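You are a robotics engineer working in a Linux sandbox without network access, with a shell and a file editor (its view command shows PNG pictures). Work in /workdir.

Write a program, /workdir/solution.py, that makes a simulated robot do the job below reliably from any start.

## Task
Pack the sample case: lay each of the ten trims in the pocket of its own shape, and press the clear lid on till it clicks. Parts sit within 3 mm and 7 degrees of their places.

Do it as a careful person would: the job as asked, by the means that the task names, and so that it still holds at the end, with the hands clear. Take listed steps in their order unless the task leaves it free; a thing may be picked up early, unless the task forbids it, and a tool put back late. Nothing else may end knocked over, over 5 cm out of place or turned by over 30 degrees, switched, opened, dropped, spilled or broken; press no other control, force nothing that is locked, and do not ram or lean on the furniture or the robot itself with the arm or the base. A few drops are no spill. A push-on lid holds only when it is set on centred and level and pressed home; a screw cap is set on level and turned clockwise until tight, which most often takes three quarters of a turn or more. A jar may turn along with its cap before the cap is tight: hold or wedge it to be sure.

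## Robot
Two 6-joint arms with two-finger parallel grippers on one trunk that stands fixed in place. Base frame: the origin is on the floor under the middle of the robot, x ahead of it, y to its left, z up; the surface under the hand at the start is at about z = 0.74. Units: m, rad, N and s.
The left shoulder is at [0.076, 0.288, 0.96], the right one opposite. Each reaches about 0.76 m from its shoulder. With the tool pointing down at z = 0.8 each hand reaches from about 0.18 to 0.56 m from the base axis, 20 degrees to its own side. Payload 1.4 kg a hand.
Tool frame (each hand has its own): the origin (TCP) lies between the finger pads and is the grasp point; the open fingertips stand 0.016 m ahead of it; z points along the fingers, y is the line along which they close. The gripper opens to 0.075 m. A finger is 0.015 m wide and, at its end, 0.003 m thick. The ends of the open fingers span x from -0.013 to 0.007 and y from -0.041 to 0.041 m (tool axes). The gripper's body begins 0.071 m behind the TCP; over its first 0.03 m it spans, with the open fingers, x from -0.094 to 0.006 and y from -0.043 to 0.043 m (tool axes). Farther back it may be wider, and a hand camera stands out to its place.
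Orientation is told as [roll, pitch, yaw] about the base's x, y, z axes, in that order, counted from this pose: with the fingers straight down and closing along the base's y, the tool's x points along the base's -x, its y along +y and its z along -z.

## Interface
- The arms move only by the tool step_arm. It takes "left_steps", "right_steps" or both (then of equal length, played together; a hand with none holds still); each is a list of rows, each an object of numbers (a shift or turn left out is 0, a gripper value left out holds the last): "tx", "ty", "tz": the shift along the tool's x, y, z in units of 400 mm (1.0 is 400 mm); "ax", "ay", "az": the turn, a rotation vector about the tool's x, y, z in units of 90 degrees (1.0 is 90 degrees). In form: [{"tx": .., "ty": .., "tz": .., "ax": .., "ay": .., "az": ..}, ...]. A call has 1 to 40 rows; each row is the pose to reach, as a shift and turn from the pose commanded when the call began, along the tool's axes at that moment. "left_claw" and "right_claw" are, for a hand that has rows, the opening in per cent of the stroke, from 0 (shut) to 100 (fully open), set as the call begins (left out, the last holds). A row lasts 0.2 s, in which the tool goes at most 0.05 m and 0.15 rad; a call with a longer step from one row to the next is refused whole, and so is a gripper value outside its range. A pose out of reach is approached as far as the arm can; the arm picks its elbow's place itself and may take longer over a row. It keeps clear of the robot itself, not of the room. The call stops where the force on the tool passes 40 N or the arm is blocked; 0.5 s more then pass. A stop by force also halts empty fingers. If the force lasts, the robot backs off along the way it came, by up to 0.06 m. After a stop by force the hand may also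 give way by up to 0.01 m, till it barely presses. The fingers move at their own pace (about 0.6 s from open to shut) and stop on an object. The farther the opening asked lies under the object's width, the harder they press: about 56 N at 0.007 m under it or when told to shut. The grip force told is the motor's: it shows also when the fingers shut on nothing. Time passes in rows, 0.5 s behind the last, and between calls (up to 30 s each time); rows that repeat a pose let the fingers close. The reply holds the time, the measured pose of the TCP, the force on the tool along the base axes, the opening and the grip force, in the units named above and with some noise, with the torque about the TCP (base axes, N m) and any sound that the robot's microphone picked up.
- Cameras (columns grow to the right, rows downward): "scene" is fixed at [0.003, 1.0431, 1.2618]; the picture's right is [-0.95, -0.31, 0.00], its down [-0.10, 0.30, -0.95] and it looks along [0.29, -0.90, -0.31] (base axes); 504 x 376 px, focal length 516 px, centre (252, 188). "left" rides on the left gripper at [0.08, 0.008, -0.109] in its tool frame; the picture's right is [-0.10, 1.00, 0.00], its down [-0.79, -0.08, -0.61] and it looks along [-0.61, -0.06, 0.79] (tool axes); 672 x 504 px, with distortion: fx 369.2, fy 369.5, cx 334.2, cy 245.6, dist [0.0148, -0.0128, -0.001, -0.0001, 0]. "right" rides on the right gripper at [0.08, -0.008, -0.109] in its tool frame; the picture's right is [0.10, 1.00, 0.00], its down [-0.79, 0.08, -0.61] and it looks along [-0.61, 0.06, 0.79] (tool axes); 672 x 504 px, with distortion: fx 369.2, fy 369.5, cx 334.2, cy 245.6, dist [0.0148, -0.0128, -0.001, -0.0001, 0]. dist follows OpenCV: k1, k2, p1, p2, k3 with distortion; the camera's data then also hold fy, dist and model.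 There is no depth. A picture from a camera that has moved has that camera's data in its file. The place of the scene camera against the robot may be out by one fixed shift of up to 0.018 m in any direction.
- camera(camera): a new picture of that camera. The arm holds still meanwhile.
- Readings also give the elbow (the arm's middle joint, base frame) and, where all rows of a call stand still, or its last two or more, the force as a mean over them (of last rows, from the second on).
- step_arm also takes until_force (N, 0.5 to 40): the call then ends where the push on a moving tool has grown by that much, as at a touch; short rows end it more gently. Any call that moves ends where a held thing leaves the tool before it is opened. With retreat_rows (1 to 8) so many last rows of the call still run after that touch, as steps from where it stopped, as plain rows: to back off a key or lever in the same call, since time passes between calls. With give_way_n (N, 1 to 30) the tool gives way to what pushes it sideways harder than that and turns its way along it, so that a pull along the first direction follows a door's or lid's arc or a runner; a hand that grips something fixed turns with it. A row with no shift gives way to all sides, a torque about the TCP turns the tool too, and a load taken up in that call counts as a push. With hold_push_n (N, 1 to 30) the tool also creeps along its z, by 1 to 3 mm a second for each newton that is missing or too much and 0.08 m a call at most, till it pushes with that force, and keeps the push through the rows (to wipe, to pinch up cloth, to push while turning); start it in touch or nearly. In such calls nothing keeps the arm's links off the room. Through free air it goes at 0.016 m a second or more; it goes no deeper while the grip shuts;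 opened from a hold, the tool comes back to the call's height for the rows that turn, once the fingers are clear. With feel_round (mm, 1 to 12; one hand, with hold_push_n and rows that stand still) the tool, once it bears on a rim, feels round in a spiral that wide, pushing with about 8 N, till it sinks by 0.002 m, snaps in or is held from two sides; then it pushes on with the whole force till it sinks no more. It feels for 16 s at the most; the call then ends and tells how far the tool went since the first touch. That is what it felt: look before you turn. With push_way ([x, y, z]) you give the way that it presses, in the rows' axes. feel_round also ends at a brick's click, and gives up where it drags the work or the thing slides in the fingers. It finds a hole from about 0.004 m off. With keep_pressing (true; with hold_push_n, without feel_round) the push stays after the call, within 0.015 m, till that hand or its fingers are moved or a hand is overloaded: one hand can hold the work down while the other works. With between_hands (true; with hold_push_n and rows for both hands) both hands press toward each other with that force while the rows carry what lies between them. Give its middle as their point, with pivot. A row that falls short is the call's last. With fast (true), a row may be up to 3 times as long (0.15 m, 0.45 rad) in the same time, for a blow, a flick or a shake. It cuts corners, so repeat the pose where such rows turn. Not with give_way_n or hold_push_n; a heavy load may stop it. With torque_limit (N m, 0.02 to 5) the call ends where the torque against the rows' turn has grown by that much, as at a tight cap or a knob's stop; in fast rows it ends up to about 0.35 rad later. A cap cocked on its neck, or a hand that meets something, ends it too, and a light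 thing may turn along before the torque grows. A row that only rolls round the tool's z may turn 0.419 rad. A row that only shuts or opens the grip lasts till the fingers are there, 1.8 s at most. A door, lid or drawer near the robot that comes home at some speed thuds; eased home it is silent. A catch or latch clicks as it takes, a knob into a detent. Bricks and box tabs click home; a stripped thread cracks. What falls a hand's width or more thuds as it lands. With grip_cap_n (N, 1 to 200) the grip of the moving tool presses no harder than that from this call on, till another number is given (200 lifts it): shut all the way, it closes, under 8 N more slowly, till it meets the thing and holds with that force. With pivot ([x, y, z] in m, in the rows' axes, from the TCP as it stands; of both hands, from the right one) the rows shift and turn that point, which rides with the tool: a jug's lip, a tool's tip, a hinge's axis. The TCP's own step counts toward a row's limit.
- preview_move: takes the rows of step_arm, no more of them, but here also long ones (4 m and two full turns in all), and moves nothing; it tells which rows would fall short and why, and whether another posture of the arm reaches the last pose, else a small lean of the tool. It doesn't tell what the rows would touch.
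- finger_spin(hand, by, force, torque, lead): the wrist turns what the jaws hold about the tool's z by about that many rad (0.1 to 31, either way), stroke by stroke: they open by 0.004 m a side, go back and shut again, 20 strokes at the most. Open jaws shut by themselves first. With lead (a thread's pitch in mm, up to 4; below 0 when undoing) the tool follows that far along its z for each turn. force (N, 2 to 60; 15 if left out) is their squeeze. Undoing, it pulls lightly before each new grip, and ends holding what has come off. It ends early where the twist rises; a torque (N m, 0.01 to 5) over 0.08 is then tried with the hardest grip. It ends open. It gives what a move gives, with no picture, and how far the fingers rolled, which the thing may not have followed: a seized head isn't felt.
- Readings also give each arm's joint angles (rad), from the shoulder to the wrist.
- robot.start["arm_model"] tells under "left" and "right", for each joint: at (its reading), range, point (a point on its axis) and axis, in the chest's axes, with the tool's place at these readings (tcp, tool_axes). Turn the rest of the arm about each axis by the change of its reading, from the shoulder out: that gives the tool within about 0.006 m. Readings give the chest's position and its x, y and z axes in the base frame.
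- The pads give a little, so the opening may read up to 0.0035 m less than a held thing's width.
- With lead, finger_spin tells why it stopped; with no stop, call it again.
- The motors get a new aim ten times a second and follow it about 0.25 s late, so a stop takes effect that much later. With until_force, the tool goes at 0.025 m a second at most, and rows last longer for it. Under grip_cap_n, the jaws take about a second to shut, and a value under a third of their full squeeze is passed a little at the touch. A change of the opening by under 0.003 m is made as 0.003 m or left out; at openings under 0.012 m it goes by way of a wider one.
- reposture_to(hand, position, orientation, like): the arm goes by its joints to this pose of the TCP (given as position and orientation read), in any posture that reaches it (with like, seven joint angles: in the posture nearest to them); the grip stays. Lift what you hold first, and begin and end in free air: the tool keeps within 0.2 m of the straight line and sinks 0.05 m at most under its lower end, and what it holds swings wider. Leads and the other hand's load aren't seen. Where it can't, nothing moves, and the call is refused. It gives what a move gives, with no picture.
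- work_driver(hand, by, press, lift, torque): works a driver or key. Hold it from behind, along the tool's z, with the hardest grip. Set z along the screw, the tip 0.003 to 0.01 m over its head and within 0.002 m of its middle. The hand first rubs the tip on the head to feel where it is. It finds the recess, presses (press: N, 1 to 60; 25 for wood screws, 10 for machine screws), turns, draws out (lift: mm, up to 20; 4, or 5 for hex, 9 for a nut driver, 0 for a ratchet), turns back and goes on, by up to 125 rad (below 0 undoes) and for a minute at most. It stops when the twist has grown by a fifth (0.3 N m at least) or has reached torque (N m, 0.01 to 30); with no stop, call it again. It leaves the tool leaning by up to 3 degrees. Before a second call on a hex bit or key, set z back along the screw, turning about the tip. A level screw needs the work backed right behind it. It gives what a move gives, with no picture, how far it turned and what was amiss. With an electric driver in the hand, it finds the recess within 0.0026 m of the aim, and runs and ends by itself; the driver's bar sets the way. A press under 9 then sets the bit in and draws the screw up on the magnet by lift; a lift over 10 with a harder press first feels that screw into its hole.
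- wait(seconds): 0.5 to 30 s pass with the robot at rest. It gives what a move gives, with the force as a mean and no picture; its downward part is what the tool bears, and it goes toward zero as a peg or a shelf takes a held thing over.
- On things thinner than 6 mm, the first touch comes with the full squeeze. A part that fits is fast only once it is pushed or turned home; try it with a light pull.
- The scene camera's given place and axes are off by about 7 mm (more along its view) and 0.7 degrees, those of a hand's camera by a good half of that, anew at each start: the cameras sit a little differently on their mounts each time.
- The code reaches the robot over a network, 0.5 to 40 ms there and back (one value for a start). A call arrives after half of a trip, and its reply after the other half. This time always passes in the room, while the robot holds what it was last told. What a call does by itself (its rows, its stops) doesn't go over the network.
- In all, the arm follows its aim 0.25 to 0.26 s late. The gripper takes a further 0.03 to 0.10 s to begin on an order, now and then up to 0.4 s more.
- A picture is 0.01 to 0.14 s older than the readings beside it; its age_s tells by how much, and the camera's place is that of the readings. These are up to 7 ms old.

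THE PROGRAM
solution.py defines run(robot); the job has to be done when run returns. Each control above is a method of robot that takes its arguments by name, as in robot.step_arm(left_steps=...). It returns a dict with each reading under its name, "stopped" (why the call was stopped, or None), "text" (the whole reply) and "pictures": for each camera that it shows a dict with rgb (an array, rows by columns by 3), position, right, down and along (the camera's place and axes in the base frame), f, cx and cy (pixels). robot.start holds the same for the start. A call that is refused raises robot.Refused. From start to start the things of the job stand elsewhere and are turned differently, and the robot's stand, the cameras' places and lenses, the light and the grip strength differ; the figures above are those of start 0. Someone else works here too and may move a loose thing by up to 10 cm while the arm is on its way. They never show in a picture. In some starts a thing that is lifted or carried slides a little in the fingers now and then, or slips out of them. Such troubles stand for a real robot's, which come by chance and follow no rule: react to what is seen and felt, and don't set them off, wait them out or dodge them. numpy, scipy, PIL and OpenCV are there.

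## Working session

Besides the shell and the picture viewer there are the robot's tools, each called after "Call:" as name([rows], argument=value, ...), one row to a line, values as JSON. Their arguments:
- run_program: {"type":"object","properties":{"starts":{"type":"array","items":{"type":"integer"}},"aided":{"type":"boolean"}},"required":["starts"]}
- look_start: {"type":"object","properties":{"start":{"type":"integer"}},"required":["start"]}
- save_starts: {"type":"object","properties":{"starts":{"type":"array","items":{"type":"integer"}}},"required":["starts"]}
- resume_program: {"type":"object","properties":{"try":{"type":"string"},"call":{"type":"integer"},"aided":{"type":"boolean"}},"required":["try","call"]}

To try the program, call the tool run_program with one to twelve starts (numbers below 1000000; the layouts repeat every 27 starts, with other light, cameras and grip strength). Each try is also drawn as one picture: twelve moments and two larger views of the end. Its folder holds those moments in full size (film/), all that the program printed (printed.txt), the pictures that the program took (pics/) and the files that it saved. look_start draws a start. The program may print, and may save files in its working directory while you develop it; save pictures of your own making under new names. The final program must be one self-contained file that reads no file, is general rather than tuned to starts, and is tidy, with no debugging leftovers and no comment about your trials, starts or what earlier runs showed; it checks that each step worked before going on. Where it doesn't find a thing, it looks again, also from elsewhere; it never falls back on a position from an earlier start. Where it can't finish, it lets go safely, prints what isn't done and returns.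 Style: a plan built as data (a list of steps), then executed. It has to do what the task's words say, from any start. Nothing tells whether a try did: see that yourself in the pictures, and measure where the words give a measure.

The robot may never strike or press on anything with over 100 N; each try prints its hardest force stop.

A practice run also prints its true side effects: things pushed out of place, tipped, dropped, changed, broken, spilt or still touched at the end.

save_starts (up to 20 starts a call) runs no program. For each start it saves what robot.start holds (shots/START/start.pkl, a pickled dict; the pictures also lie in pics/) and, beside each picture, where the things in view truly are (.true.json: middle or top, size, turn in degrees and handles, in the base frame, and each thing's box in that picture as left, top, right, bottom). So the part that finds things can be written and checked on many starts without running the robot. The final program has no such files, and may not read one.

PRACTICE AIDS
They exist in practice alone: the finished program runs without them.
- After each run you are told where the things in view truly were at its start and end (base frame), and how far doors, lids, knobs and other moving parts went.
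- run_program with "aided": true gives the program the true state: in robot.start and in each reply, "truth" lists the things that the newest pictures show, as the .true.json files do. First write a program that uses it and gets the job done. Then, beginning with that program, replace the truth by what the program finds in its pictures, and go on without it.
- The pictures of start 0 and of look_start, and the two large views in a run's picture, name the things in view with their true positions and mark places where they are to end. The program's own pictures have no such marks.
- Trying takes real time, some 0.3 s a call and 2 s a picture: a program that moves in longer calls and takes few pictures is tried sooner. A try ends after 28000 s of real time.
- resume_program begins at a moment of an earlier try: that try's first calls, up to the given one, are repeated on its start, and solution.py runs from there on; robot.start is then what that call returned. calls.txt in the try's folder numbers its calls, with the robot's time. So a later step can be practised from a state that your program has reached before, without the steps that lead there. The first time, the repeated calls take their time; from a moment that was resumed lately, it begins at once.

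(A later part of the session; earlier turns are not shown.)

```bash
cd /workdir && wc -l src/* solution.py && ls runs | tail -10
```

```text
   178 src/arm.py
    95 src/bench.py
    69 src/calib.py
    49 src/exp_base.py
   158 src/find.py
   170 src/geom.py
   564 src/job.py
   225 src/models.py
    92 src/motion.py
   222 src/plan.py
    85 src/shapes.py
   173 src/view.py
  2067 solution.py
  4147 total
015_start0
015_start8
016_start11
016_start16
016_start24
016_start7
017_start0
017_start11
017_start7
017_start8
```

```bash
cd /workdir && cat src/job.py
```

```text
# -------------------------------------------------------------------- the job

# Where the left hand looks from to survey the table: x, y, yaw and lean; the right hand mirrors it.
SURVEY = [(0.24, 0.40, 0.0, 0.0), (0.36, 0.38, 0.0, 0.05), (0.47, 0.36, 0.0, 0.2), (0.46, 0.28, 0.1, 0.45),
          (0.50, 0.10, 0.0, 0.45), (0.44, 0.10, 0.0, 0.15), (0.32, 0.10, 0.0, 0.0), (0.22, 0.08, 0.0, 0.0)]
# How far a thing is expected to be from where it was thought: along and about its x, y and z.
LYING, ASKEW = (0.004, 0.004, 0.001, 0.01, 0.01, 0.15), (0.004, 0.004, 0.003, 0.12, 0.12, 0.15)
HELD, CASE_NEAR = (0.002, 0.001, 0.001, 0.02, 0.03, 0.03), (0.004, 0.004, 0.0015, 0.006, 0.006, 0.02)
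NO_LOAD = np.zeros((0, 3))


class Changed(Setback):
    """A thing is not where it was, through no fault of the move."""


class Stuck(Setback):
    """There is no way on for now."""


def viewpoint(target, yaw, lean, distance):
    """The tool pose from which the hand's camera sees a point well clear of the fingers."""
    R = tool_pose(0, 0, 0, yaw, lean)
    return shift(*(target - apply(R, np.array([0.08, 0, -0.109]) + distance * np.array([-0.39, 0, 0.92])))) @ R


def nearest_turn(part, found, place):
    """Of the poses that leave a part looking the same, the one most like a given one."""
    if len(part.shape.turns) > 2:
        return found @ pose(rz(yaw_of(inv(found) @ place)))
    return min((found @ pose(rz(math.radians(turn))) for turn in part.shape.turns), key=lambda T: apart(T, place, 1.0))


def off_seat(part, found):
    """Shift and turn of a part, given in the case's frame, from its seat."""
    return untwist(inv(nearest_turn(part, part.seats[0], found)) @ found)


def is_seated(part, found):
    off = off_seat(part, found)
    return np.hypot(*off[:2]) < 0.0028 and off[2] < 0.002 and np.hypot(*off[3:5]) < 0.07 and abs(off[5]) < 0.11


def parallax(views, point):
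    """The widest angle, about, between the lines of sight of some pictures to a point."""
    sights = [(view.camera[:3, 3] - point) / np.linalg.norm(view.camera[:3, 3] - point) for view in views]
    return max((np.linalg.norm(a - b) for a, b in itertools.combinations(sights, 2)), default=0.0)


def in_frame(view, frame):
    """A copy of a view with its camera's pose given in another frame."""
    view = copy.copy(view)
    view.camera = inv(frame) @ view.camera
    return view


class Job:
    def __init__(self, robot):
        self.arms = {side: Arm(robot, side) for side in SIDE}
        self.bench = Bench()
        self.busy = set(self.arms.values())
        self.last_seen = {}
        self.failed = {part: [] for part in TRIMS + [LID]}
        self.case_lost = False

    # ---- moving about

    def heights(self):
        terrain = Terrain(self.bench) if self.bench.corners else None

        def heights(P):
            plinth = (PLINTH[1] - TABLE + 0.005) * (P[:, 0] < PLINTH[0] + 0.025)
            return np.maximum(terrain.heights(P)[:, 3] if terrain else 0.11, plinth)

        return heights

    def park(self, arms):
        for arm in self.busy & set(arms):
            travel(arm, PARK * (SIDE[arm.side], 1, 1, 1, 1, 1), self.heights(), rest=0)
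            self.busy.discard(arm)

    def go(self, arm, q, load=NO_LOAD, opening=None):
        self.park(self.busy - {arm})
        self.busy.add(arm)
        if not arm.synced and arm.tool[2, 3] > TABLE + 0.07:
            arm.sync()
        travel(arm, q, self.heights(), load, opening)
        if not arm.synced:
            arm.sync()

    def back_off(self):
        """Lets go of whatever is still held and lifts the hands clear."""
        for arm in self.busy:
            if arm.holding:
                arm.play([arm.aimed_joints], arm.width + 0.009)
            rise = TABLE + 0.09 - arm.tool[2, 3]
            if rise > 0:
                arm.play([raised(arm, arm.joints, rise * s) for s in (0.25, 0.5, 0.75, 1, 1)])

    def viewpoints(self, arm, target, count, distances):
        """Postures, as unlike each other as can be, from which an arm's camera sees a point."""
        radial = math.atan2(target[1] - BASE_Y * SIDE[arm.side], target[0] - BASE_X)
        heights, options = self.heights(), []
        for turn, lean, distance in itertools.product(np.linspace(-1.7, 1.7, 7), (-0.15, 0.15, 0.45), distances):
            tool = viewpoint(target, radial + turn, lean, distance)
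            q, P = can_reach(arm, tool, FULL_OPEN, 0.15), apply(tool, hand_surface(FULL_OPEN))
            if q is not None and np.all(P[:, 2] > TABLE + heights(P) + 0.015):
                options.append(q)
        chosen = [arm.joints]
        for _ in range(min(count, len(options))):
            chosen.append(max(options, key=lambda q: min(np.linalg.norm((q - c) * (2, 2, 2, 1, 1.5, 0.7)) for c in chosen)))
        return sorted(chosen[1:], key=lambda q: q[5])

    def views_from(self, arm, postures):
        """Pictures from those of the postures that the arm gets to."""
        for q in postures:
            try:
                self.go(arm, q, opening=FULL_OPEN)
            except Setback as setback:
                dbg('NO VIEW', setback)
                self.back_off()
                continue
            yield arm.look()

    def views_of(self, target, count, distances=(0.25, 0.32)):
        """Pictures of a point, from the nearer arm first."""
        for arm in sorted(self.arms.values(), key=lambda arm: -SIDE[arm.side] * target[1]):
            yield from self.views_from(arm, self.viewpoints(arm, target, count, distances))

    def sweep(self, arm):
        """Pictures of an arm's side of the table."""
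        sign = SIDE[arm.side]
        return self.views_from(arm, [inverse(arm.side, tool_pose(x, y * sign, 0.92, yaw * sign, lean))
                                     for x, y, yaw, lean in SURVEY])

    # ---- looking

    def survey(self):
        """Looks over the table with each hand, and learns the arms' errors from the pictures of the case."""
        calibration, views, showing = Calibration(self.arms), {}, {}

        def shows_case(view, centre, half):
            fit = search_case(view, centre, half, {})
            if fit.share > 0.75 and fit.count > 450:
                calibration.add_case(view, fit.place)
                return True
            return False

        for arm in self.arms.values():
            views[arm] = list(self.sweep(arm))
            if not views[arm]:
                raise Setback("an arm does not move")
            arm.eye = fit_fingers(views[arm], arm.mount, arm.width)[0]
            showing[arm] = [view for view in views[arm] if shows_case(arm.place_view(view), (0.38, 0.04), (0.22, 0.3))]
        if not calibration.places:
            raise Setback("the case was not seen")
        for arm in reversed(self.arms.values()):
            for view in self.views_from(arm, self.viewpoints(arm, calibration.case[:3, 3], 5, (0.25, 0.32))):
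                views[arm].append(view)
                if shows_case(view, calibration.case[:2, 3], (0.12, 0.12)):
                    showing[arm].append(view)
        if min(map(len, showing.values())) < 3:
            raise Setback("the case was not seen often enough")
        points = grid((0, 0, 0), (0.12, 0.06), 0.002).reshape(-1, 3)
        points = apply(calibration.case, points[CASE.bright.depth(points) > 2])
        for arm in self.arms.values():
            arm.white = median_tint(map(arm.place_view, showing[arm][-4:]), points)
        dbg('calibrated', len(calibration.sightings), round(calibration.solve()), len(calibration.places), [np.round(a.errors * 1e3) for a in self.arms.values()])
        self.bench.case = calibration.case
        views = [arm.place_view(view) for arm in views for view in views[arm]]
        self.find(TRIMS + [LID], views)
        self.bench.carve(views)
        self.bench.corners = self.bench.blocks()
        keep('bench', relief=self.bench.relief, case=self.bench.case, loose={p.name: T for p, T in self.bench.loose.items()}, arms={s: (a.errors, a.eye, a.white) for s, a in self.arms.items()})

    def leeway(self, part, place):
        """How freely a part at a place may be fitted: on the case it need not lie flat."""
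        return ASKEW if self.bench.on_case(apply(place, part.rim)) and place[2, 3] > TABLE + 0.003 else LYING

    def tops(self, view, part):
        """Where the part's top would be for each patch of its colour, on the table, the case or the lid."""
        bench, eye, tops = self.bench, view.camera[:3, 3], []
        for spot in colour_spots(view, part, 4):
            on_case, on_lid = (toward(eye, spot[None], TABLE + level + part.height)[0] for level in (0.019, LID.TOP))
            if bench.on_case(on_case, 0.06 if part is LID else 0.005):
                tops.append((on_case, ASKEW))
            if part is not LID and LID in bench.loose and np.all(
                    np.abs(apply(inv(bench.loose[LID]), on_lid)[:2]) < LID.PLATE.max(0) / 1000):
                tops.append((on_lid, LYING))
            if not bench.on_case(spot):
                tops.append((spot, LYING))
        return tops

    def find(self, parts, views):
        """Searches pictures for parts. The surest sightings are taken first, and no two may share a place."""
        sightings = []
        for part, view in itertools.product(parts, views):
            for top, sigma in self.tops(view, part):
                fit = search_part(view, part, top, sigma)
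                score = fit.score * min(1.0, fit.cover / (0.5 if part is LID else 0.85))
                if score > 0.76:
                    distance = np.linalg.norm((fit.place - view.camera)[:3, 3])
                    sightings.append((score - 0.3 * distance - 0.06 * (sigma is ASKEW), part, fit.place))
        found = set()
        for score, part, place in sorted(sightings, key=lambda sighting: -sighting[0]):
            others = [other for thing, other in self.bench.places().items() if LID not in (thing, part) and thing is not part]
            if part not in found and all(np.linalg.norm((place - other)[:3, 3] * (1, 1, 1.5)) > 0.012 for other in others):
                found.add(part)
                self.bench.loose[part] = place
                dbg('found', part.name, score, place[:3, 3], round(math.degrees(yaw_of(place))), tilt_of(place))
        return found

    def lose(self, part, place):
        self.bench.loose.pop(part, None)
        self.bench.packed.pop(part, None)
        self.last_seen[part] = place[:3, 3]

    def locate(self, part):
        """Looks for a part where it was last, then in the case, then all over the table."""
        spots = [self.last_seen[part]] if part in self.last_seen else []
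        near = [itertools.islice(self.views_of(spot, 3), 3) for spot in spots + [self.bench.case[:3, 3]]]
        for view in itertools.chain(*near, *map(self.sweep, self.arms.values())):
            if self.find([part], [view]):
                self.make_sure(part)
                if part in self.bench.places():
                    return
        raise Stuck(f"the {part.name} was not found")

    def make_sure(self, part):
        """One picture does not tell how a trim lies on the case, so it is looked at from more sides."""
        if part is not LID and part in self.bench.loose and self.leeway(part, self.bench.loose[part]) is ASKEW:
            self.examine([part])

    def locate_case(self):
        for view in itertools.chain(self.views_of(self.bench.case[:3, 3], 3), *map(self.sweep, self.arms.values())):
            with contextlib.suppress(Changed):
                return self.refit_case(view)
        raise Stuck("the case was not found")

    def refit_case(self, view, held=()):
        """The case's pose as this picture shows it; it is searched for if it is not where it was."""
        bench = self.bench
        view = masked(view, [*held, *((part, place) for part, place in bench.loose.items() if part is not LID)])
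        fit = fit_case(view, bench.case, bench.packed, CASE_NEAR)
        dbg('  case', round(fit.share, 2), fit.count, np.round(untwist(inv(bench.case) @ fit.place) * 1e3, 1))
        if fit.share < 0.55 or fit.count < 90:
            fit = search_case(view, bench.case[:2, 3], (0.13, 0.13), bench.packed)
            dbg('  case searched', round(fit.share, 2), fit.count, np.round(untwist(inv(bench.case) @ fit.place) * 1e3, 1))
            if fit.share < 0.7 or fit.count < 150:
                self.case_lost = True
                raise Changed("the case is not where it was")
        bench.case, self.case_lost = levelled(fit.place, TABLE + INSERT_TOP), False
        return fit.place

    def refit(self, view, part, place):
        """A loose part's pose as this picture shows it."""
        sigma = self.leeway(part, place)
        fit = fit_turned([view], part, place, sigma, span=0.006, feet=sigma is LYING)
        if fit.share < 0.8:
            other = search_part(view, part, apply(place, (0, 0, part.height)), sigma)
            fit = other if other.share > fit.share + 0.05 and other.count > fit.count else fit
        dbg('  refit', part.name, round(fit.share, 2), round(fit.score, 2), round(fit.cover, 2), np.round(untwist(inv(place) @ fit.place) * 1e3, 1))
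        keep('refit', part=part.name, seen=inv(view.camera) @ fit.place, share=fit.share, side=view.posture.side, camera=view.camera, width=view.width)
        if fit.share < 0.6 or fit.cover < 0.25:
            self.lose(part, place)
            self.find([part], [view])
            raise Changed(f"the {part.name} is not where it was")
        self.bench.loose[part] = nearest_turn(part, fit.place, place)
        return self.bench.loose[part]

    def refit_held(self, view, arm, part, held):
        """The held part's pose in the tool's frame as this picture shows it, and whether it has slid."""
        tool = view.camera @ inv(arm.eye)
        place = tool @ held
        fit = fit_part([view], part, place, HELD, turn=yaw_of(inv(held)))
        dbg('  held', round(fit.share, 2), round(fit.score, 2), round(fit.cover, 2), np.round(untwist(inv(place) @ fit.place) * 1e3, 1))
        slid = fit.share < 0.7 or apart(nearest_turn(part, fit.place, place), place, part.radius / 2) > 0.0025
        if slid:
            fits = [fit_part([view], part, fit.place, ASKEW, span=0.006),
                    search_part(view, part, apply(place, (0, 0, part.height)), ASKEW)]
            other = max(fits, key=lambda other: other.share + 0.05 * (other is fits[0]))
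            slid = other.share > fit.share + 0.05
            fit = other if slid else fit
            dbg('  held again', slid, round(other.share, 2), round(other.cover, 2), np.round(untwist(inv(place) @ other.place) * 1e3, 1))
        keep('held', part=part.name, seen=inv(view.camera) @ fit.place, share=fit.share, side=view.posture.side, camera=view.camera, width=view.width, prior=held)
        if fit.share < 0.5:
            raise Setback(f"the {part.name} is not as it should be in the hand")
        return nearest_turn(part, inv(tool) @ fit.place, held), slid

    def judge(self, part, views, guess):
        """Notes how a trim lies, from pictures and a guess that are given in the case's frame."""
        fit = fit_turned(views, part, guess, ASKEW, feet=False)
        dbg('  seated', part.name, len(views), round(fit.share, 2), round(fit.cover, 2), np.round(off_seat(part, fit.place) * 1e3, 1), is_seated(part, fit.place))
        keep('seated', part=part.name, seen=inv(views[0].camera) @ fit.place, share=fit.share, side=views[0].posture.side, camera=self.bench.case @ views[0].camera, width=views[0].width, case=self.bench.case, off=off_seat(part, fit.place), views=len(views))
        self.lose(part, self.bench.case @ guess)
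        if fit.share > 0.6 and is_seated(part, fit.place):
            self.bench.packed[part] = levelled(fit.place, -POCKET_DEPTH)
        elif fit.share > 0.6:
            self.bench.loose[part] = self.bench.case @ fit.place

    def examine(self, parts):
        """Looks at trims on the case till each has been seen from well apart, and notes how they lie."""
        bench = self.bench
        guesses = {part: inv(bench.case) @ bench.places()[part] for part in parts}
        showing = {part: [] for part in parts}
        middle = apply(bench.case, np.mean([guess[:3, 3] for guess in guesses.values()], 0))
        for view in self.views_of(middle, 4, (0.19, 0.24)):
            with contextlib.suppress(Changed):
                view = in_frame(view, self.refit_case(view))
                for part in parts:
                    if in_view(view, part, guesses[part]) > 0.95:
                        showing[part].append(view)
            if all(parallax(showing[part], guesses[part][:3, 3]) > 0.45 for part in parts):
                break
        for part in parts:
            if showing[part]:
                self.judge(part, showing[part], guesses[part])
            elif self.case_lost:
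                raise Changed("the case is not where it was")

    # ---- handling

    def approach(self, part, hold, opening):
        """Brings the hand just over a part, looking on the way; gives the landing and the part's place."""
        arm, place = hold.arm, self.bench.loose[part]
        landing = Landing(arm, place @ hold.tool)
        hover = shift(z=0.009 + (part.height - hold.grip.middle[2] if hold.grip else 0))

        def look():
            seen = self.refit(arm.look(), part, place)
            if apart(seen, place, part.radius) > 0.012:
                raise Changed(f"the {part.name} has moved")
            return seen

        self.go(arm, raised(arm, landing.joints(place @ hold.tool), 0.075), opening=opening)
        place = look()
        for _ in range(3):
            if np.linalg.norm(landing.go(hover @ place @ hold.tool)) < 0.005:
                return landing, look()
        raise Setback(f"the hand does not get over the {part.name}")

    def drag(self, part, move):
        arm, way = move.hold.arm, (move.place - self.bench.loose[part])[:3, 3]
        landing, place = self.approach(part, move.hold, 0.04)
        landing.go(place @ move.hold.tool, opening=0.0)
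        self.lose(part, move.place)
        landing.pull(place @ move.hold.tool, way, 7.0 if part is LID else 3.5)
        arm.play([arm.aimed_joints] * 2, FULL_OPEN)
        self.find([part], [arm.look()])
        dbg('  dragged', (self.bench.loose[part] - place)[:3, 3] if part in self.bench.loose else None, way)

    def take(self, part, hold):
        """Grips a part and lifts it a little; gives its pose in the tool's frame."""
        arm, grip = hold.arm, hold.grip
        landing, place = self.approach(part, hold, grip.opening)
        for slack in (1.0, 1.2, 1.5, 2.0):
            miss = landing.go(place @ hold.tool)
            if abs(miss[2]) < 0.0011 * slack and np.linalg.norm(miss) < 0.0025 * slack:
                break
        else:
            raise Setback(f"the hand does not get down to the {part.name}")
        held = inv(arm.tool) @ place
        held[1, 3] -= apply(held, grip.middle)[1]
        self.lose(part, place)
        arm.play([arm.aimed_joints], 0.0)
        dbg('  gripped', arm.width, grip.width, arm.reply[arm.side + '_grasp_force'])
        if not -(0.004 if grip.firm else 0.012) < arm.width - grip.width < 0.005:
            arm.play([arm.aimed_joints], grip.opening)
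            raise Setback(f"the {part.name} was not gripped")
        landing.leave()
        return held

    def over(self, part, arm, held, target):
        """Carries a part to above a place; gives the landing."""
        tool = target @ inv(held)
        landing = Landing(arm, tool)
        self.go(arm, raised(arm, landing.joints(tool), 0.055), apply(held, part.rim))
        return landing

    def let_go(self, arm, landing):
        """Opens the fingers and lifts them off; gives a picture from there."""
        arm.play([arm.aimed_joints], arm.width + 0.009)
        landing.leave(0.045)
        return arm.look()

    def set_down(self, part, hold, held, place):
        """Lays the held part on the table."""
        arm = hold.arm
        landing = self.over(part, arm, held, place)
        with contextlib.suppress(Setback):
            held = self.refit_held(arm.look(), arm, part, held)[0]
        tool = place @ inv(held)
        if pose_cost(arm, shift(z=0.002) @ tool, arm.width, Terrain(self.bench)) == math.inf or arm.solve(tool) is None:
            tool = place @ hold.tool
            tool = shift(z=max(0.0, place[2, 3] - apply(tool @ held, part.rim)[:, 2].min())) @ tool
        landing.go(shift(z=0.012) @ tool)
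        landing.go(shift(z=-0.001) @ tool, learn=False)
        self.lose(part, place)
        self.refit(self.let_go(arm, landing), part, levelled(tool @ held, place[2, 3]))

    def seat(self, part, arm, gripped, seat):
        """Lowers the held part into its seat, till a picture shows that it is in; gives the landing."""
        def sight():
            nonlocal gripped
            view, case = arm.look(), self.bench.case
            held, slid = self.refit_held(view, arm, part, gripped)
            gripped, place = held if slid else gripped, view.camera @ inv(arm.eye) @ held
            target = self.refit_case(view, [(part, place)]) @ seat
            if apart(self.bench.case, case, 0.1) > 0.015:
                raise Changed("the case has moved")
            tool = target @ inv(held)
            if pose_cost(arm, shift(z=0.005) @ tool, arm.width, Terrain(self.bench)) == math.inf:
                raise Setback(f"the {part.name} cannot be seated as it is held")
            return tool, inv(target) @ place, apply(inv(held), hand_surface(arm.width))[:, 2].min()

        landing = self.over(part, arm, gripped, self.bench.case @ seat)
        tool, off, tips = sight()
        for attempt in range(5):
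            landing.go(shift(z=0.026 if part is LID else 0.014) @ tool)
            tool, off, tips = sight()
            depth = 0.001 if part is LID else max(POCKET_DEPTH - tips, 0.0) - 0.0005
            landing.go(shift(z=depth) @ tool, learn=False)
            tool, off, tips = sight()
            slack = CASE.pockets.depth(apply(seat @ off, part.rim)).min() / 1000
            dbg('  over seat', np.round(untwist(off) * 1e3, 1), 'tips', round(tips * 1e3, 1), 'slack', float(slack * 1e3))
            keep('over', part=part.name, off=off, tips=tips, slack=slack)
            if part is LID:
                if off[2, 3] < 0.005 and np.hypot(*off[:2, 3]) < 0.003:
                    return landing
            elif off[2, 3] < 0.003 and slack > -0.001 or slack > 0.0003 and (off[2, 3] < depth + 0.003 or attempt > 1):
                return landing
        raise Setback(f"the {part.name} does not go into its seat")

    def deliver(self, part, move, held):
        arm, bench = move.hold.arm, self.bench
        arm.clicked = False
        landing = self.seat(part, arm, held, move.seat)
        if part is LID:
            landing.press(34)
        bench.packed[part] = move.seat
        view = self.let_go(arm, landing)
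        if part is LID:
            if not arm.clicked:
                self.lose(LID, bench.case)
                raise Setback("the lid did not click")
            return
        self.judge(part, [in_frame(view, self.refit_case(view))], move.seat)

    def carry_out(self, part, move):
        """Makes one move. Where it fails, what is still held is laid on the table."""
        hold, origin = move.hold, self.bench.loose[part]
        dbg('MOVE', part.name, hold.arm.side, round(math.degrees(hold.lean)), 'drag' if hold.grip is None else (round(math.degrees(hold.grip.turn)), 'firm' if hold.grip.firm else 'loose', 'relay' if move.seat is None else 'direct'), move.cost)
        held = None
        try:
            if hold.grip is None:
                self.drag(part, move)
                return
            held = self.take(part, hold)
            if move.seat is None:
                self.set_down(part, hold, held, move.place)
            else:
                self.deliver(part, move, held)
        except Setback as setback:
            dbg('SETBACK', setback)
            if not isinstance(setback, Changed):
                self.failed[part].append(hold)
            if held is not None and hold.arm.holding:
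                back = self.planner(part).put_back(hold, hold.arm.tool @ held)
                self.set_down(part, hold, held, back.place if back else origin)
            elif part not in self.bench.places():
                self.last_seen[part] = hold.arm.tool[:3, 3] * (1, 1, 0) + TABLE * UP
            raise

    # ---- the steps

    def planner(self, part):
        return Planner(self.bench, self.arms.values(), part, self.failed[part])

    def pack(self, part):
        """Brings a part into its seat, by as many moves as that takes."""
        bench = self.bench
        for _ in range(6):
            if self.case_lost:
                self.locate_case()
            self.make_sure(part)
            if part not in bench.places():
                self.locate(part)
            if part in bench.packed:
                return
            move = self.planner(part).next_move(bench.loose[part])
            if move is None:
                raise Stuck(f"the {part.name} cannot be reached")
            self.carry_out(part, move)
        if part not in bench.packed:
            raise Stuck(f"the {part.name} took too many moves")

    def make_room(self):
        """Moves the lid aside if it lies in the way to the trims that are left."""
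        bench = self.bench
        left = [place for part, place in bench.loose.items() if part is not LID]
        if left and LID in bench.loose:
            move = self.planner(LID).make_room(bench.loose[LID], left)
            if move:
                self.carry_out(LID, move)

    def inspect(self):
        """Looks at all the packed trims once more."""
        if self.bench.packed:
            self.examine(list(self.bench.packed))


# ------------------------------------------------------------------- the plan


@dataclass
class Step:
    title: str
    action: object      # does the step, or raises a Setback
    tries: int = 4


def reach_to(place):
    return math.hypot(place[0, 3] - BASE_X, abs(place[1, 3]) - BASE_Y)


def make_plan(job, first):
    """The steps that are still to do, as far as they can be told from what is known."""
    bench = job.bench
    if not bench.corners:
        return [Step("survey the table", job.survey, 2)]
    left = [trim for trim in TRIMS if trim not in bench.packed]
    if not left:
        return [Step("press the lid on", functools.partial(job.pack, LID), 6)]
    left.sort(key=lambda trim: reach_to(bench.loose[trim]) if trim in bench.loose else 0.0)
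    return ([] if first else [Step("move the lid out of the way", job.make_room)]) + [
        *(Step(f"lay the {trim.name} in its pocket", functools.partial(job.pack, trim)) for trim in left),
        Step("check the pockets", job.inspect)]


def execute(job, plan):
    for step in plan:
        for _ in range(step.tries):
            try:
                step.action()
                break
            except Setback as setback:
                print(f"{step.title}: {setback}")
                dbg('FAILED', step.title, setback)
                with contextlib.suppress(Setback):
                    job.back_off()
                if isinstance(setback, Stuck):
                    break


def run(robot):
    job = Job(robot)
    for round_ in range(6):
        execute(job, make_plan(job, round_ < 2))
        if LID in job.bench.packed:
            break
    with contextlib.suppress(Setback):
        job.park(job.arms.values())
    undone = [part.name for part in TRIMS + [LID] if part not in job.bench.packed]
    print("not done: " + ", ".join(undone) if undone else "the case is packed and closed")
```

```bash
cd /workdir && cat src/arm.py src/motion.py src/bench.py
```

```text
# ---------------------------------------------------------------------- arms

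# How far friction leaves each joint behind its command, and its link behind its motor.
BAND = np.array([0.0085, 0.024, 0.020, 0.019, 0.014, 0.016])
PLAY = np.array([0.0035, 0.0017, 0.0, 0.001, 0.002, 0.0015])
STIFFNESS = np.array([80.0, 80.0, 80.0, 10.0, 10.0, 10.0])
# An arm's errors: six joint offsets, the sag of three joints per N m, and its base's shift and tilt.
ERROR_MEAN = np.r_[np.zeros(6), 0.0008, 0.0009, 0.0087, np.zeros(4), -0.013]
ERROR_SIGMA = np.r_[0.01, 0.012, 0.012, 0.06, 0.04, 0.06, 0.0004, 0.0006, 0.002, 0.02, 0.01, 0.004, 0.007, 0.007]
ROW_SHIFT, ROW_TURN, MOST_ROWS, CALL_TURN, JOINT_MARGIN = 0.035, 0.12, 40, 2.4, 0.05


class Setback(Exception):
    """Something did not go as planned; the step looks again and goes on from there."""


def loads(side, q):
    """Torque of the arm's own weight about each joint."""
    tool, points, axes = chain(side, q)
    centres = np.array([*(points[1:4] + points[2:5]) / 2, points[4], apply(tool, (-0.04, 0, -0.1))])
    masses = np.triu(np.ones((6, 5)), -1) * (1.2, 1.0, 0.45, 0.4, 0.8)
    arms = masses @ centres - masses.sum(1, keepdims=True) * points
    return 9.81 * (arms[:, 0] * axes[:, 1] - arms[:, 1] * axes[:, 0])


def jacobian(side, q):
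    tool, points, axes = chain(side, q)
    return np.c_[np.cross(axes, tool[:3, 3] - points), axes].T


@dataclass
class Posture:
    """What the motors tell of an arm."""
    side: str
    joints: np.ndarray
    lag: np.ndarray
    tool: np.ndarray


def joint_error(side, q, errors):
    J = jacobian(side, q)
    drift = J.T @ np.linalg.solve(J @ J.T + 1e-4 * np.eye(6), np.r_[errors[9:12], 0, 0, 0])
    return errors[:6] + np.r_[0, errors[6:9], 0, 0] * loads(side, q) + drift


def base_error(side, errors):
    base = shift(BASE_X, BASE_Y * SIDE[side], SHOULDER_Z)
    return base @ twist(np.r_[0, 0, 0, errors[12:], 0]) @ inv(base)


def true_tool(posture, errors):
    side, q = posture.side, posture.joints
    links = q + joint_error(side, q, errors) - PLAY * np.tanh(posture.lag / 0.005)
    return base_error(side, errors) @ forward(side, links) @ inv(forward(side, q)) @ posture.tool


def error_slopes(posture, tool):
    """How the tool's true shift and turn change with each of the arm's errors."""
    side, q = posture.side, posture.joints
    J = jacobian(side, q)
    lever = tool[:3, 3] - (BASE_X, BASE_Y * SIDE[side], SHOULDER_Z)
    tilts = np.c_[np.cross(np.eye(3)[:2], lever), np.eye(3)[:2]].T
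    return np.c_[J, (J * loads(side, q))[:, 1:4], np.eye(6)[:, :3], tilts]


class Arm:
    def __init__(self, robot, side):
        self.robot, self.side = robot, side
        self.reply = robot.start
        self.aim = read_pose(robot.start, side)
        self.aimed_joints = self.joints
        self.mount = inv(self.aim) @ camera_pose(robot.start["pictures"][side])
        self.eye = self.mount
        self.errors = ERROR_MEAN.copy()
        self.white = None
        self.lags = np.array([-BAND, BAND])     # as learned, for a joint going down and going up
        self.synced = self.clicked = False

    @property
    def joints(self):
        q = joints_from_reading(self.side, self.reply[self.side + "_joint angles"])
        miss = self.reply[self.side + "_position"] - forward(self.side, q)[:3, 3]
        J = jacobian(self.side, q)[:3]
        return q + J.T @ np.linalg.solve(J @ J.T + 0.01 * np.eye(3), miss)

    @property
    def width(self):
        return self.reply[self.side + "_width"]

    @property
    def holding(self):
        return self.width > 0.004 and self.reply[self.side + "_grasp_force"] > 10

    @property
    def posture(self):
        q = self.joints
        return Posture(self.side, q, self.aimed_joints - q, forward(self.side, q))

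    @property
    def tool(self):
        return true_tool(self.posture, self.errors)

    def tool_at(self, q):
        return base_error(self.side, self.errors) @ forward(self.side, q + joint_error(self.side, q, self.errors))

    def links(self, tool):
        """The true joint angles for a true pose, or None; a quick test of reach."""
        links = inverse(self.side, inv(base_error(self.side, self.errors)) @ tool, JOINT_MARGIN)
        return links if links is not None and links[2] + FORE_ANGLE > LEAST_BEND else None

    def solve(self, tool, margin=JOINT_MARGIN):
        """The joint readings that put the tool at a true pose, or None."""
        links = inverse(self.side, inv(base_error(self.side, self.errors)) @ tool, margin / 2)
        if links is None:
            return None
        q = links - self.errors[:6]
        for _ in range(40):
            miss = links - q - joint_error(self.side, q, self.errors)
            q = q + miss * min(1.0, 0.3 + 0.5 * abs(q[2] + FORE_ANGLE))
            if np.abs(miss).max() < 2e-4:
                within = np.all(q > JOINT_LOW + margin) and np.all(q < JOINT_HIGH - margin)
                return q if within and q[2] + FORE_ANGLE > LEAST_BEND else None
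        return None

    def play(self, path, opening=None, **options):
        """Commands the joint postures of a path, one a row, with more rows where a step is too long."""
        postures, q = [], self.aimed_joints
        for goal in path:
            reach = np.linalg.norm(jacobian(self.side, (q + goal) / 2).reshape(2, 3, 6) @ (goal - q), axis=1)
            rows = max(1, math.ceil(max(reach[0] / ROW_SHIFT, reach[1] / ROW_TURN, np.abs(goal - q).max() / 0.2)))
            postures += [q + (goal - q) * (i + 1) / rows for i in range(rows)]
            q = goal
        if opening is not None:
            options[self.side + "_claw"] = float(np.clip(100 * opening / FULL_OPEN, 0, 100))
        while postures:
            turns = [np.linalg.norm(untwist(inv(self.aim) @ forward(self.side, q))[3:]) for q in postures[:MOST_ROWS]]
            rows = next((i for i, turn in enumerate(turns) if turn > CALL_TURN), MOST_ROWS)
            self.send(postures[:rows], options)
            postures = postures[rows:]

    def send(self, postures, options):
        units = np.repeat((0.4, math.pi / 2), 3)
        steps = [untwist(inv(self.aim) @ forward(self.side, q)) / units for q in postures]
        rows = [dict(zip(("tx", "ty", "tz", "ax", "ay", "az"), step.tolist())) for step in steps]
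        if "fall short" in self.robot.preview_move(**{self.side + "_steps": rows})["text"]:
            raise Setback("the way is out of reach")
        self.reply = self.robot.step_arm(**{self.side + "_steps": rows}, **options)
        self.clicked |= any(sound in str(self.reply.get("heard")) for sound in ("snap", "click"))
        if self.reply.get("heard"): dbg('HEARD', self.reply["heard"])
        self.aimed_joints, self.aim = postures[-1], forward(self.side, postures[-1])
        if self.reply["stopped"] or "out of reach" in self.reply["text"]:
            self.aimed_joints, self.aim, self.synced = self.joints, read_pose(self.reply, self.side), False
            raise Setback(self.reply["stopped"] or "the arm fell short")

    def sync(self):
        """Rows count from the commanded pose, which is unknown at the start and after a stop; this sets it anew."""
        side, reply, joints = self.side, self.reply, self.joints
        with contextlib.suppress(self.robot.Refused):
            self.reply = self.robot.reposture_to(hand=side, position=list(reply[side + "_position"]),
                                                 orientation=list(reply[side + "_orientation"]),
                                                 like=list(reply[side + "_joint angles"]))
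            self.aimed_joints, self.aim, self.synced = joints, read_pose(reply, side), not self.reply["stopped"]
        dbg('  sync', self.synced, np.round(self.posture.lag * 1e3))

    def look(self):
        picture = self.robot.camera(camera=self.side)["pictures"][self.side]
        view = View(picture)
        view.posture, view.width = self.posture, self.width
        view.posture.tool = camera_pose(picture) @ inv(self.mount)
        return self.place_view(view)

    def place_view(self, view):
        """Gives a picture the camera's pose, colour balance and blind area as they are known by now."""
        view.camera, view.white = true_tool(view.posture, self.errors) @ self.eye, self.white
        view.clear[:] = 1
        hide_hand(view, self.eye, view.width)
        return view

# --------------------------------------------------------------------- motion

PARK = np.array([0.8, -0.1, 0.0, -0.3, 0.0, 0.0])


def raised(arm, q, rise):
    """A posture with the hand higher: straight up where that is in reach, else turned about the shoulder."""
    straight = arm.solve(shift(z=rise) @ arm.tool_at(q)) if rise else q
    if straight is not None:
        return straight
    points = chain(arm.side, q)[1]
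    turn = math.atan2(rise, np.hypot(*(points[3] - points[1])[:2]))
    return np.clip(q + turn * np.array([0, -1, 0, 1, 0, 0]), JOINT_LOW + JOINT_MARGIN, JOINT_HIGH - JOINT_MARGIN)


def travel(arm, goal, heights, load=np.zeros((0, 3)), opening=None, rest=2):
    """Goes to a posture by the joints, high enough over the heights, with a load's points in the tool's frame."""
    body = np.r_[hand_surface(max(arm.width, opening or 0)), load]
    start = arm.joints
    ends = np.array([arm.tool_at(q) for q in (start, goal)])
    steps = 2 + int(np.linalg.norm(np.diff([apply(T, body) for T in ends], axis=0), axis=2).max() / 0.025)
    line = np.linspace(start, goal, steps)
    rises = []
    for q in line:
        P = apply(arm.tool_at(q), body)
        rises.append(max(0.0, float(np.max(heights(P) + TABLE + 0.022 - P[:, 2]))))
    path = [raised(arm, q, max(rises[max(i - 1, 0):i + 2])) for i, q in enumerate(line)]
    arm.play(path + [goal] * (1 + rest), opening)


def pressing(side, q, force):
    """How far the commands must lie beyond a posture for the fingertips to exert a force."""
    tips = forward(side, q)[:3, 2] * TIP_AHEAD
    return jacobian(side, q).T @ np.r_[force, np.cross(tips, force)] / STIFFNESS


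class Landing:
    """Brings the tool straight down to a pose. Friction leaves every joint behind its command, so each
    one is first set sliding the same way every time, and the lag that is left is learned and made up for."""
    MIDDLE, TOP, RUN_UP = 0.014, 0.03, 0.028

    def __init__(self, arm, goal):
        self.arm = arm
        self.way = np.where(self.joints(goal) >= self.joints(goal, 0.02), 1.0, -1.0)
        self.index = ((self.way > 0).astype(int), np.arange(6))
        self.lag, self.samples = arm.lags[self.index], 0.2

    def joints(self, tool, rise=0.0):
        q = self.arm.solve(shift(z=rise) @ tool, 0.03)
        if q is None:
            raise Setback("a pose is out of reach")
        return q

    def leave(self, rise=TOP):
        here = self.arm.tool
        self.arm.play([self.joints(here, rise * part) - self.lag * (np.abs(self.joints(here, rise) - self.arm.joints) > 0.015)
                       for part in (0.25, 0.5, 1.0, 1.0)])

    def go(self, goal, learn=True, opening=None):
        end, middle, top = (self.joints(goal, rise) + PLAY * self.way for rise in (0, self.MIDDLE, self.TOP))
        top = middle - self.way * np.maximum(np.abs(middle - top), self.RUN_UP)
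        rows = [middle - self.lag * (np.abs(end - middle) > 0.01), top - self.lag, top - self.lag]
        rows += [q + self.lag for q in (*np.linspace(top, middle, 6), *np.linspace(middle, end, 6)[1:], end, end, end)]
        self.arm.play([np.clip(q, JOINT_LOW + 0.005, JOINT_HIGH - 0.005) for q in rows], opening)
        if learn:
            self.samples += 1
            self.lag = self.lag + np.clip(self.arm.posture.lag - self.lag, -BAND, BAND) / min(self.samples, 2)
            self.arm.lags[self.index] += 0.3 * (self.lag - self.arm.lags[self.index])
        miss = self.arm.tool[:3, 3] - goal[:3, 3]
        keep('landing', side=self.arm.side, goal=goal, end=end, top=top, way=self.way, lag=self.arm.posture.lag, q=self.arm.joints, miss=miss, learn=learn)
        dbg('  landed', np.round(miss * 1e3, 1), 'dq', np.round((self.arm.joints - end) * 1e3), 'lag', np.round(self.arm.posture.lag * 1e3))
        return miss

    def pull(self, start, way, force):
        """Presses down with the fingertips and draws them along a level way."""
        side, length = self.arm.side, np.linalg.norm(way)
        path = np.array([self.joints(shift(*way * s) @ start) for s in np.linspace(0, 1, 2 + int(length / 0.006))])
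        lag = BAND * np.clip((path[-1] - path[0]) / 0.05, -1, 1)
        rows = [path[0] + pressing(side, path[0], -UP * force * s) for s in (0.4, 0.7, 1, 1, 1)]
        rows += [q + lag + pressing(side, q, force * (0.4 * way / length - UP)) for q in path]
        rows += [path[-1] + pressing(side, path[-1], -UP * force * s) for s in (0.7, 0.35, 0)]
        self.arm.play(rows + [raised(self.arm, path[-1], rise) for rise in (0.02, 0.04, 0.06, 0.08, 0.08)])

    def press(self, most):
        """Pushes straight down, harder by steps, till a click is heard or the force is too much; then eases off."""
        arm, start, depth = self.arm, self.arm.tool, 0.0
        while depth < 0.15 and not arm.clicked and arm.reply[arm.side + "_contact_force"][2] < most:
            depth += 0.012 if arm.reply[arm.side + "_contact_force"][2] < most - 12 else 0.006
            arm.play([self.joints(start, -depth) + self.lag] * 2)
            dbg('  press', depth, arm.reply[arm.side + "_contact_force"], arm.clicked)
        arm.play([self.joints(start, -depth * s) for s in (0.8, 0.6, 0.4, 0.2, 0, 0)])

# ------------------------------------------------------------------ the bench


def disc(radius):
    return cv2.getStructuringElement(cv2.MORPH_ELLIPSE, (2 * radius + 1,) * 2)


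class Bench:
    """Where the case and the parts are, and how high everything else stands on the table."""
    CELL = 0.002
    POINTS = grid((0.45, 0, TABLE), (0.5, 0.7), CELL)
    LEVELS = (0.2, 0.16, 0.13, 0.1, 0.08, 0.06, 0.045, 0.035, 0.027, 0.02, 0.015, 0.01, 0.006, 0.0)
    TAPE = np.array([0.05, 0.0, -0.2])
    # Wood varies most in brightness, less in how deep its colour is, and least in hue.
    GRAIN = np.array([(1, 0, 0), (0, 0.55, 0.83), (0, -0.83, 0.55)]) / (0.8, 0.2, 0.05)

    def __init__(self):
        self.case = None
        self.loose = {}         # part: its place
        self.packed = {}        # part: its place in the case's frame
        self.corners = []       # points known to be on the table
        self.relief = np.where(self.POINTS[..., 0] < 0.24, 0.06, 0.3).astype(np.float32)

    @classmethod
    def cells(cls, P):
        return (P[..., :2] - cls.POINTS[0, 0, :2]) / cls.CELL

    def places(self):
        return {**self.loose, **{part: self.case @ seat for part, seat in self.packed.items()}}

    def blocks(self, without=()):
        """The corners of each known block in the base frame, but for the gripped blocks of some parts."""
        things = [(CASE.blocks, self.case)]
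        things += [(part.blocks[:-1] if part in without else part.blocks, place) for part, place in self.places().items()]
        return [apply(place, block_corners(block)) for blocks, place in things for block in blocks]

    def covered(self, eye):
        """The cells that known things hide from a point of view."""
        mask = np.zeros(self.relief.shape, np.uint8)
        for corners in self.blocks():
            shadow = cv2.convexHull(np.round(self.cells(toward(eye, corners, TABLE))).astype(np.int32))
            cv2.fillConvexPoly(mask, shadow, 1)
        return cv2.dilate(mask, disc(3))

    def carve(self, views):
        """Lowers the relief under every ray that reaches bare table, tape or a known thing."""
        middle = np.all(np.abs(self.POINTS[..., :2] - self.case[:2, 3] - (0.12, 0)) < 0.22, 2)
        wood = median_tint(views, self.POINTS[middle & (self.covered(10 * UP) == 0)][::9], white=True)
        for view in views:
            eye = view.camera[:3, 3]
            tint, shown = rectified(view, self.POINTS, view.tint)
            away, to_tape = cv2.blur(tint, (3, 3)) - view.white - wood, self.TAPE - wood
            mix = np.clip(away @ to_tape / (to_tape @ to_tape), 0, 1)[..., None]
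            pale = (np.linalg.norm((away - mix * to_tape) * (0.2, 1, 1), axis=2) < 0.11) & (mix[..., 0] > 0.3)
            bare, known = (np.linalg.norm(away @ self.GRAIN, axis=2) < 1).astype(np.uint8), self.covered(eye)
            free = bare | known | pale & cv2.morphologyEx(bare | known, cv2.MORPH_CLOSE, disc(9))
            free = cv2.erode(cv2.morphologyEx(free, cv2.MORPH_CLOSE, disc(1)) * shown, disc(1))
            regions = cv2.connectedComponents(free)[1]
            free &= np.isin(regions, regions[known > 0])
            for level in self.LEVELS:
                scale = 1 - level / (eye[2] - TABLE)
                if scale > 0.1:
                    shrink = np.c_[np.eye(2) * scale, self.cells(eye) * (1 - scale)]
                    under = cv2.warpAffine(free, shrink, free.shape[::-1], flags=cv2.INTER_NEAREST) > 0
                    self.relief[under] = np.minimum(self.relief[under], level)

    def on_case(self, P, margin=0.0):
        return bool(np.all(np.abs(apply(inv(self.case), P)[..., :2]) < CASE_BASE.max(0) / 1000 + margin, -1).any())

    def on_table(self, P):
        hull = cv2.convexHull(np.vstack(self.corners)[:, :2].astype(np.float32))
        return cv2.pointPolygonTest(hull, (float(P[0]), float(P[1])), True) > 0.01


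class Terrain:
    """Heights for planning, with a narrow and a wide margin round everything."""

    def __init__(self, bench, without=()):
        known = np.zeros_like(bench.relief)
        for corners in sorted(bench.blocks(without), key=lambda corners: corners[:, 2].max()):
            outline = cv2.convexHull(np.round(bench.cells(corners) * 16).astype(np.int32))
            cv2.fillConvexPoly(known, outline, float(corners[:, 2].max() - TABLE), shift=4)
        every = np.maximum(known, bench.relief)
        self.layers = np.dstack([cv2.dilate(known, disc(1)), cv2.dilate(bench.relief, disc(1)),
                                 cv2.dilate(every, disc(4)), cv2.dilate(every, disc(10))])

    def heights(self, P):
        """Over the table at these points: known things, unknown things, and all with 8 and 20 mm of margin."""
        u, v = np.clip(np.round(Bench.cells(P)).astype(int), 0, np.array(self.layers.shape[1::-1]) - 1).T
        return self.layers[v, u]

    def depths(self, P):
        """How deep the points reach into each of the four layers."""
        return (self.heights(P) + TABLE - P[:, 2:]).max(0)
```

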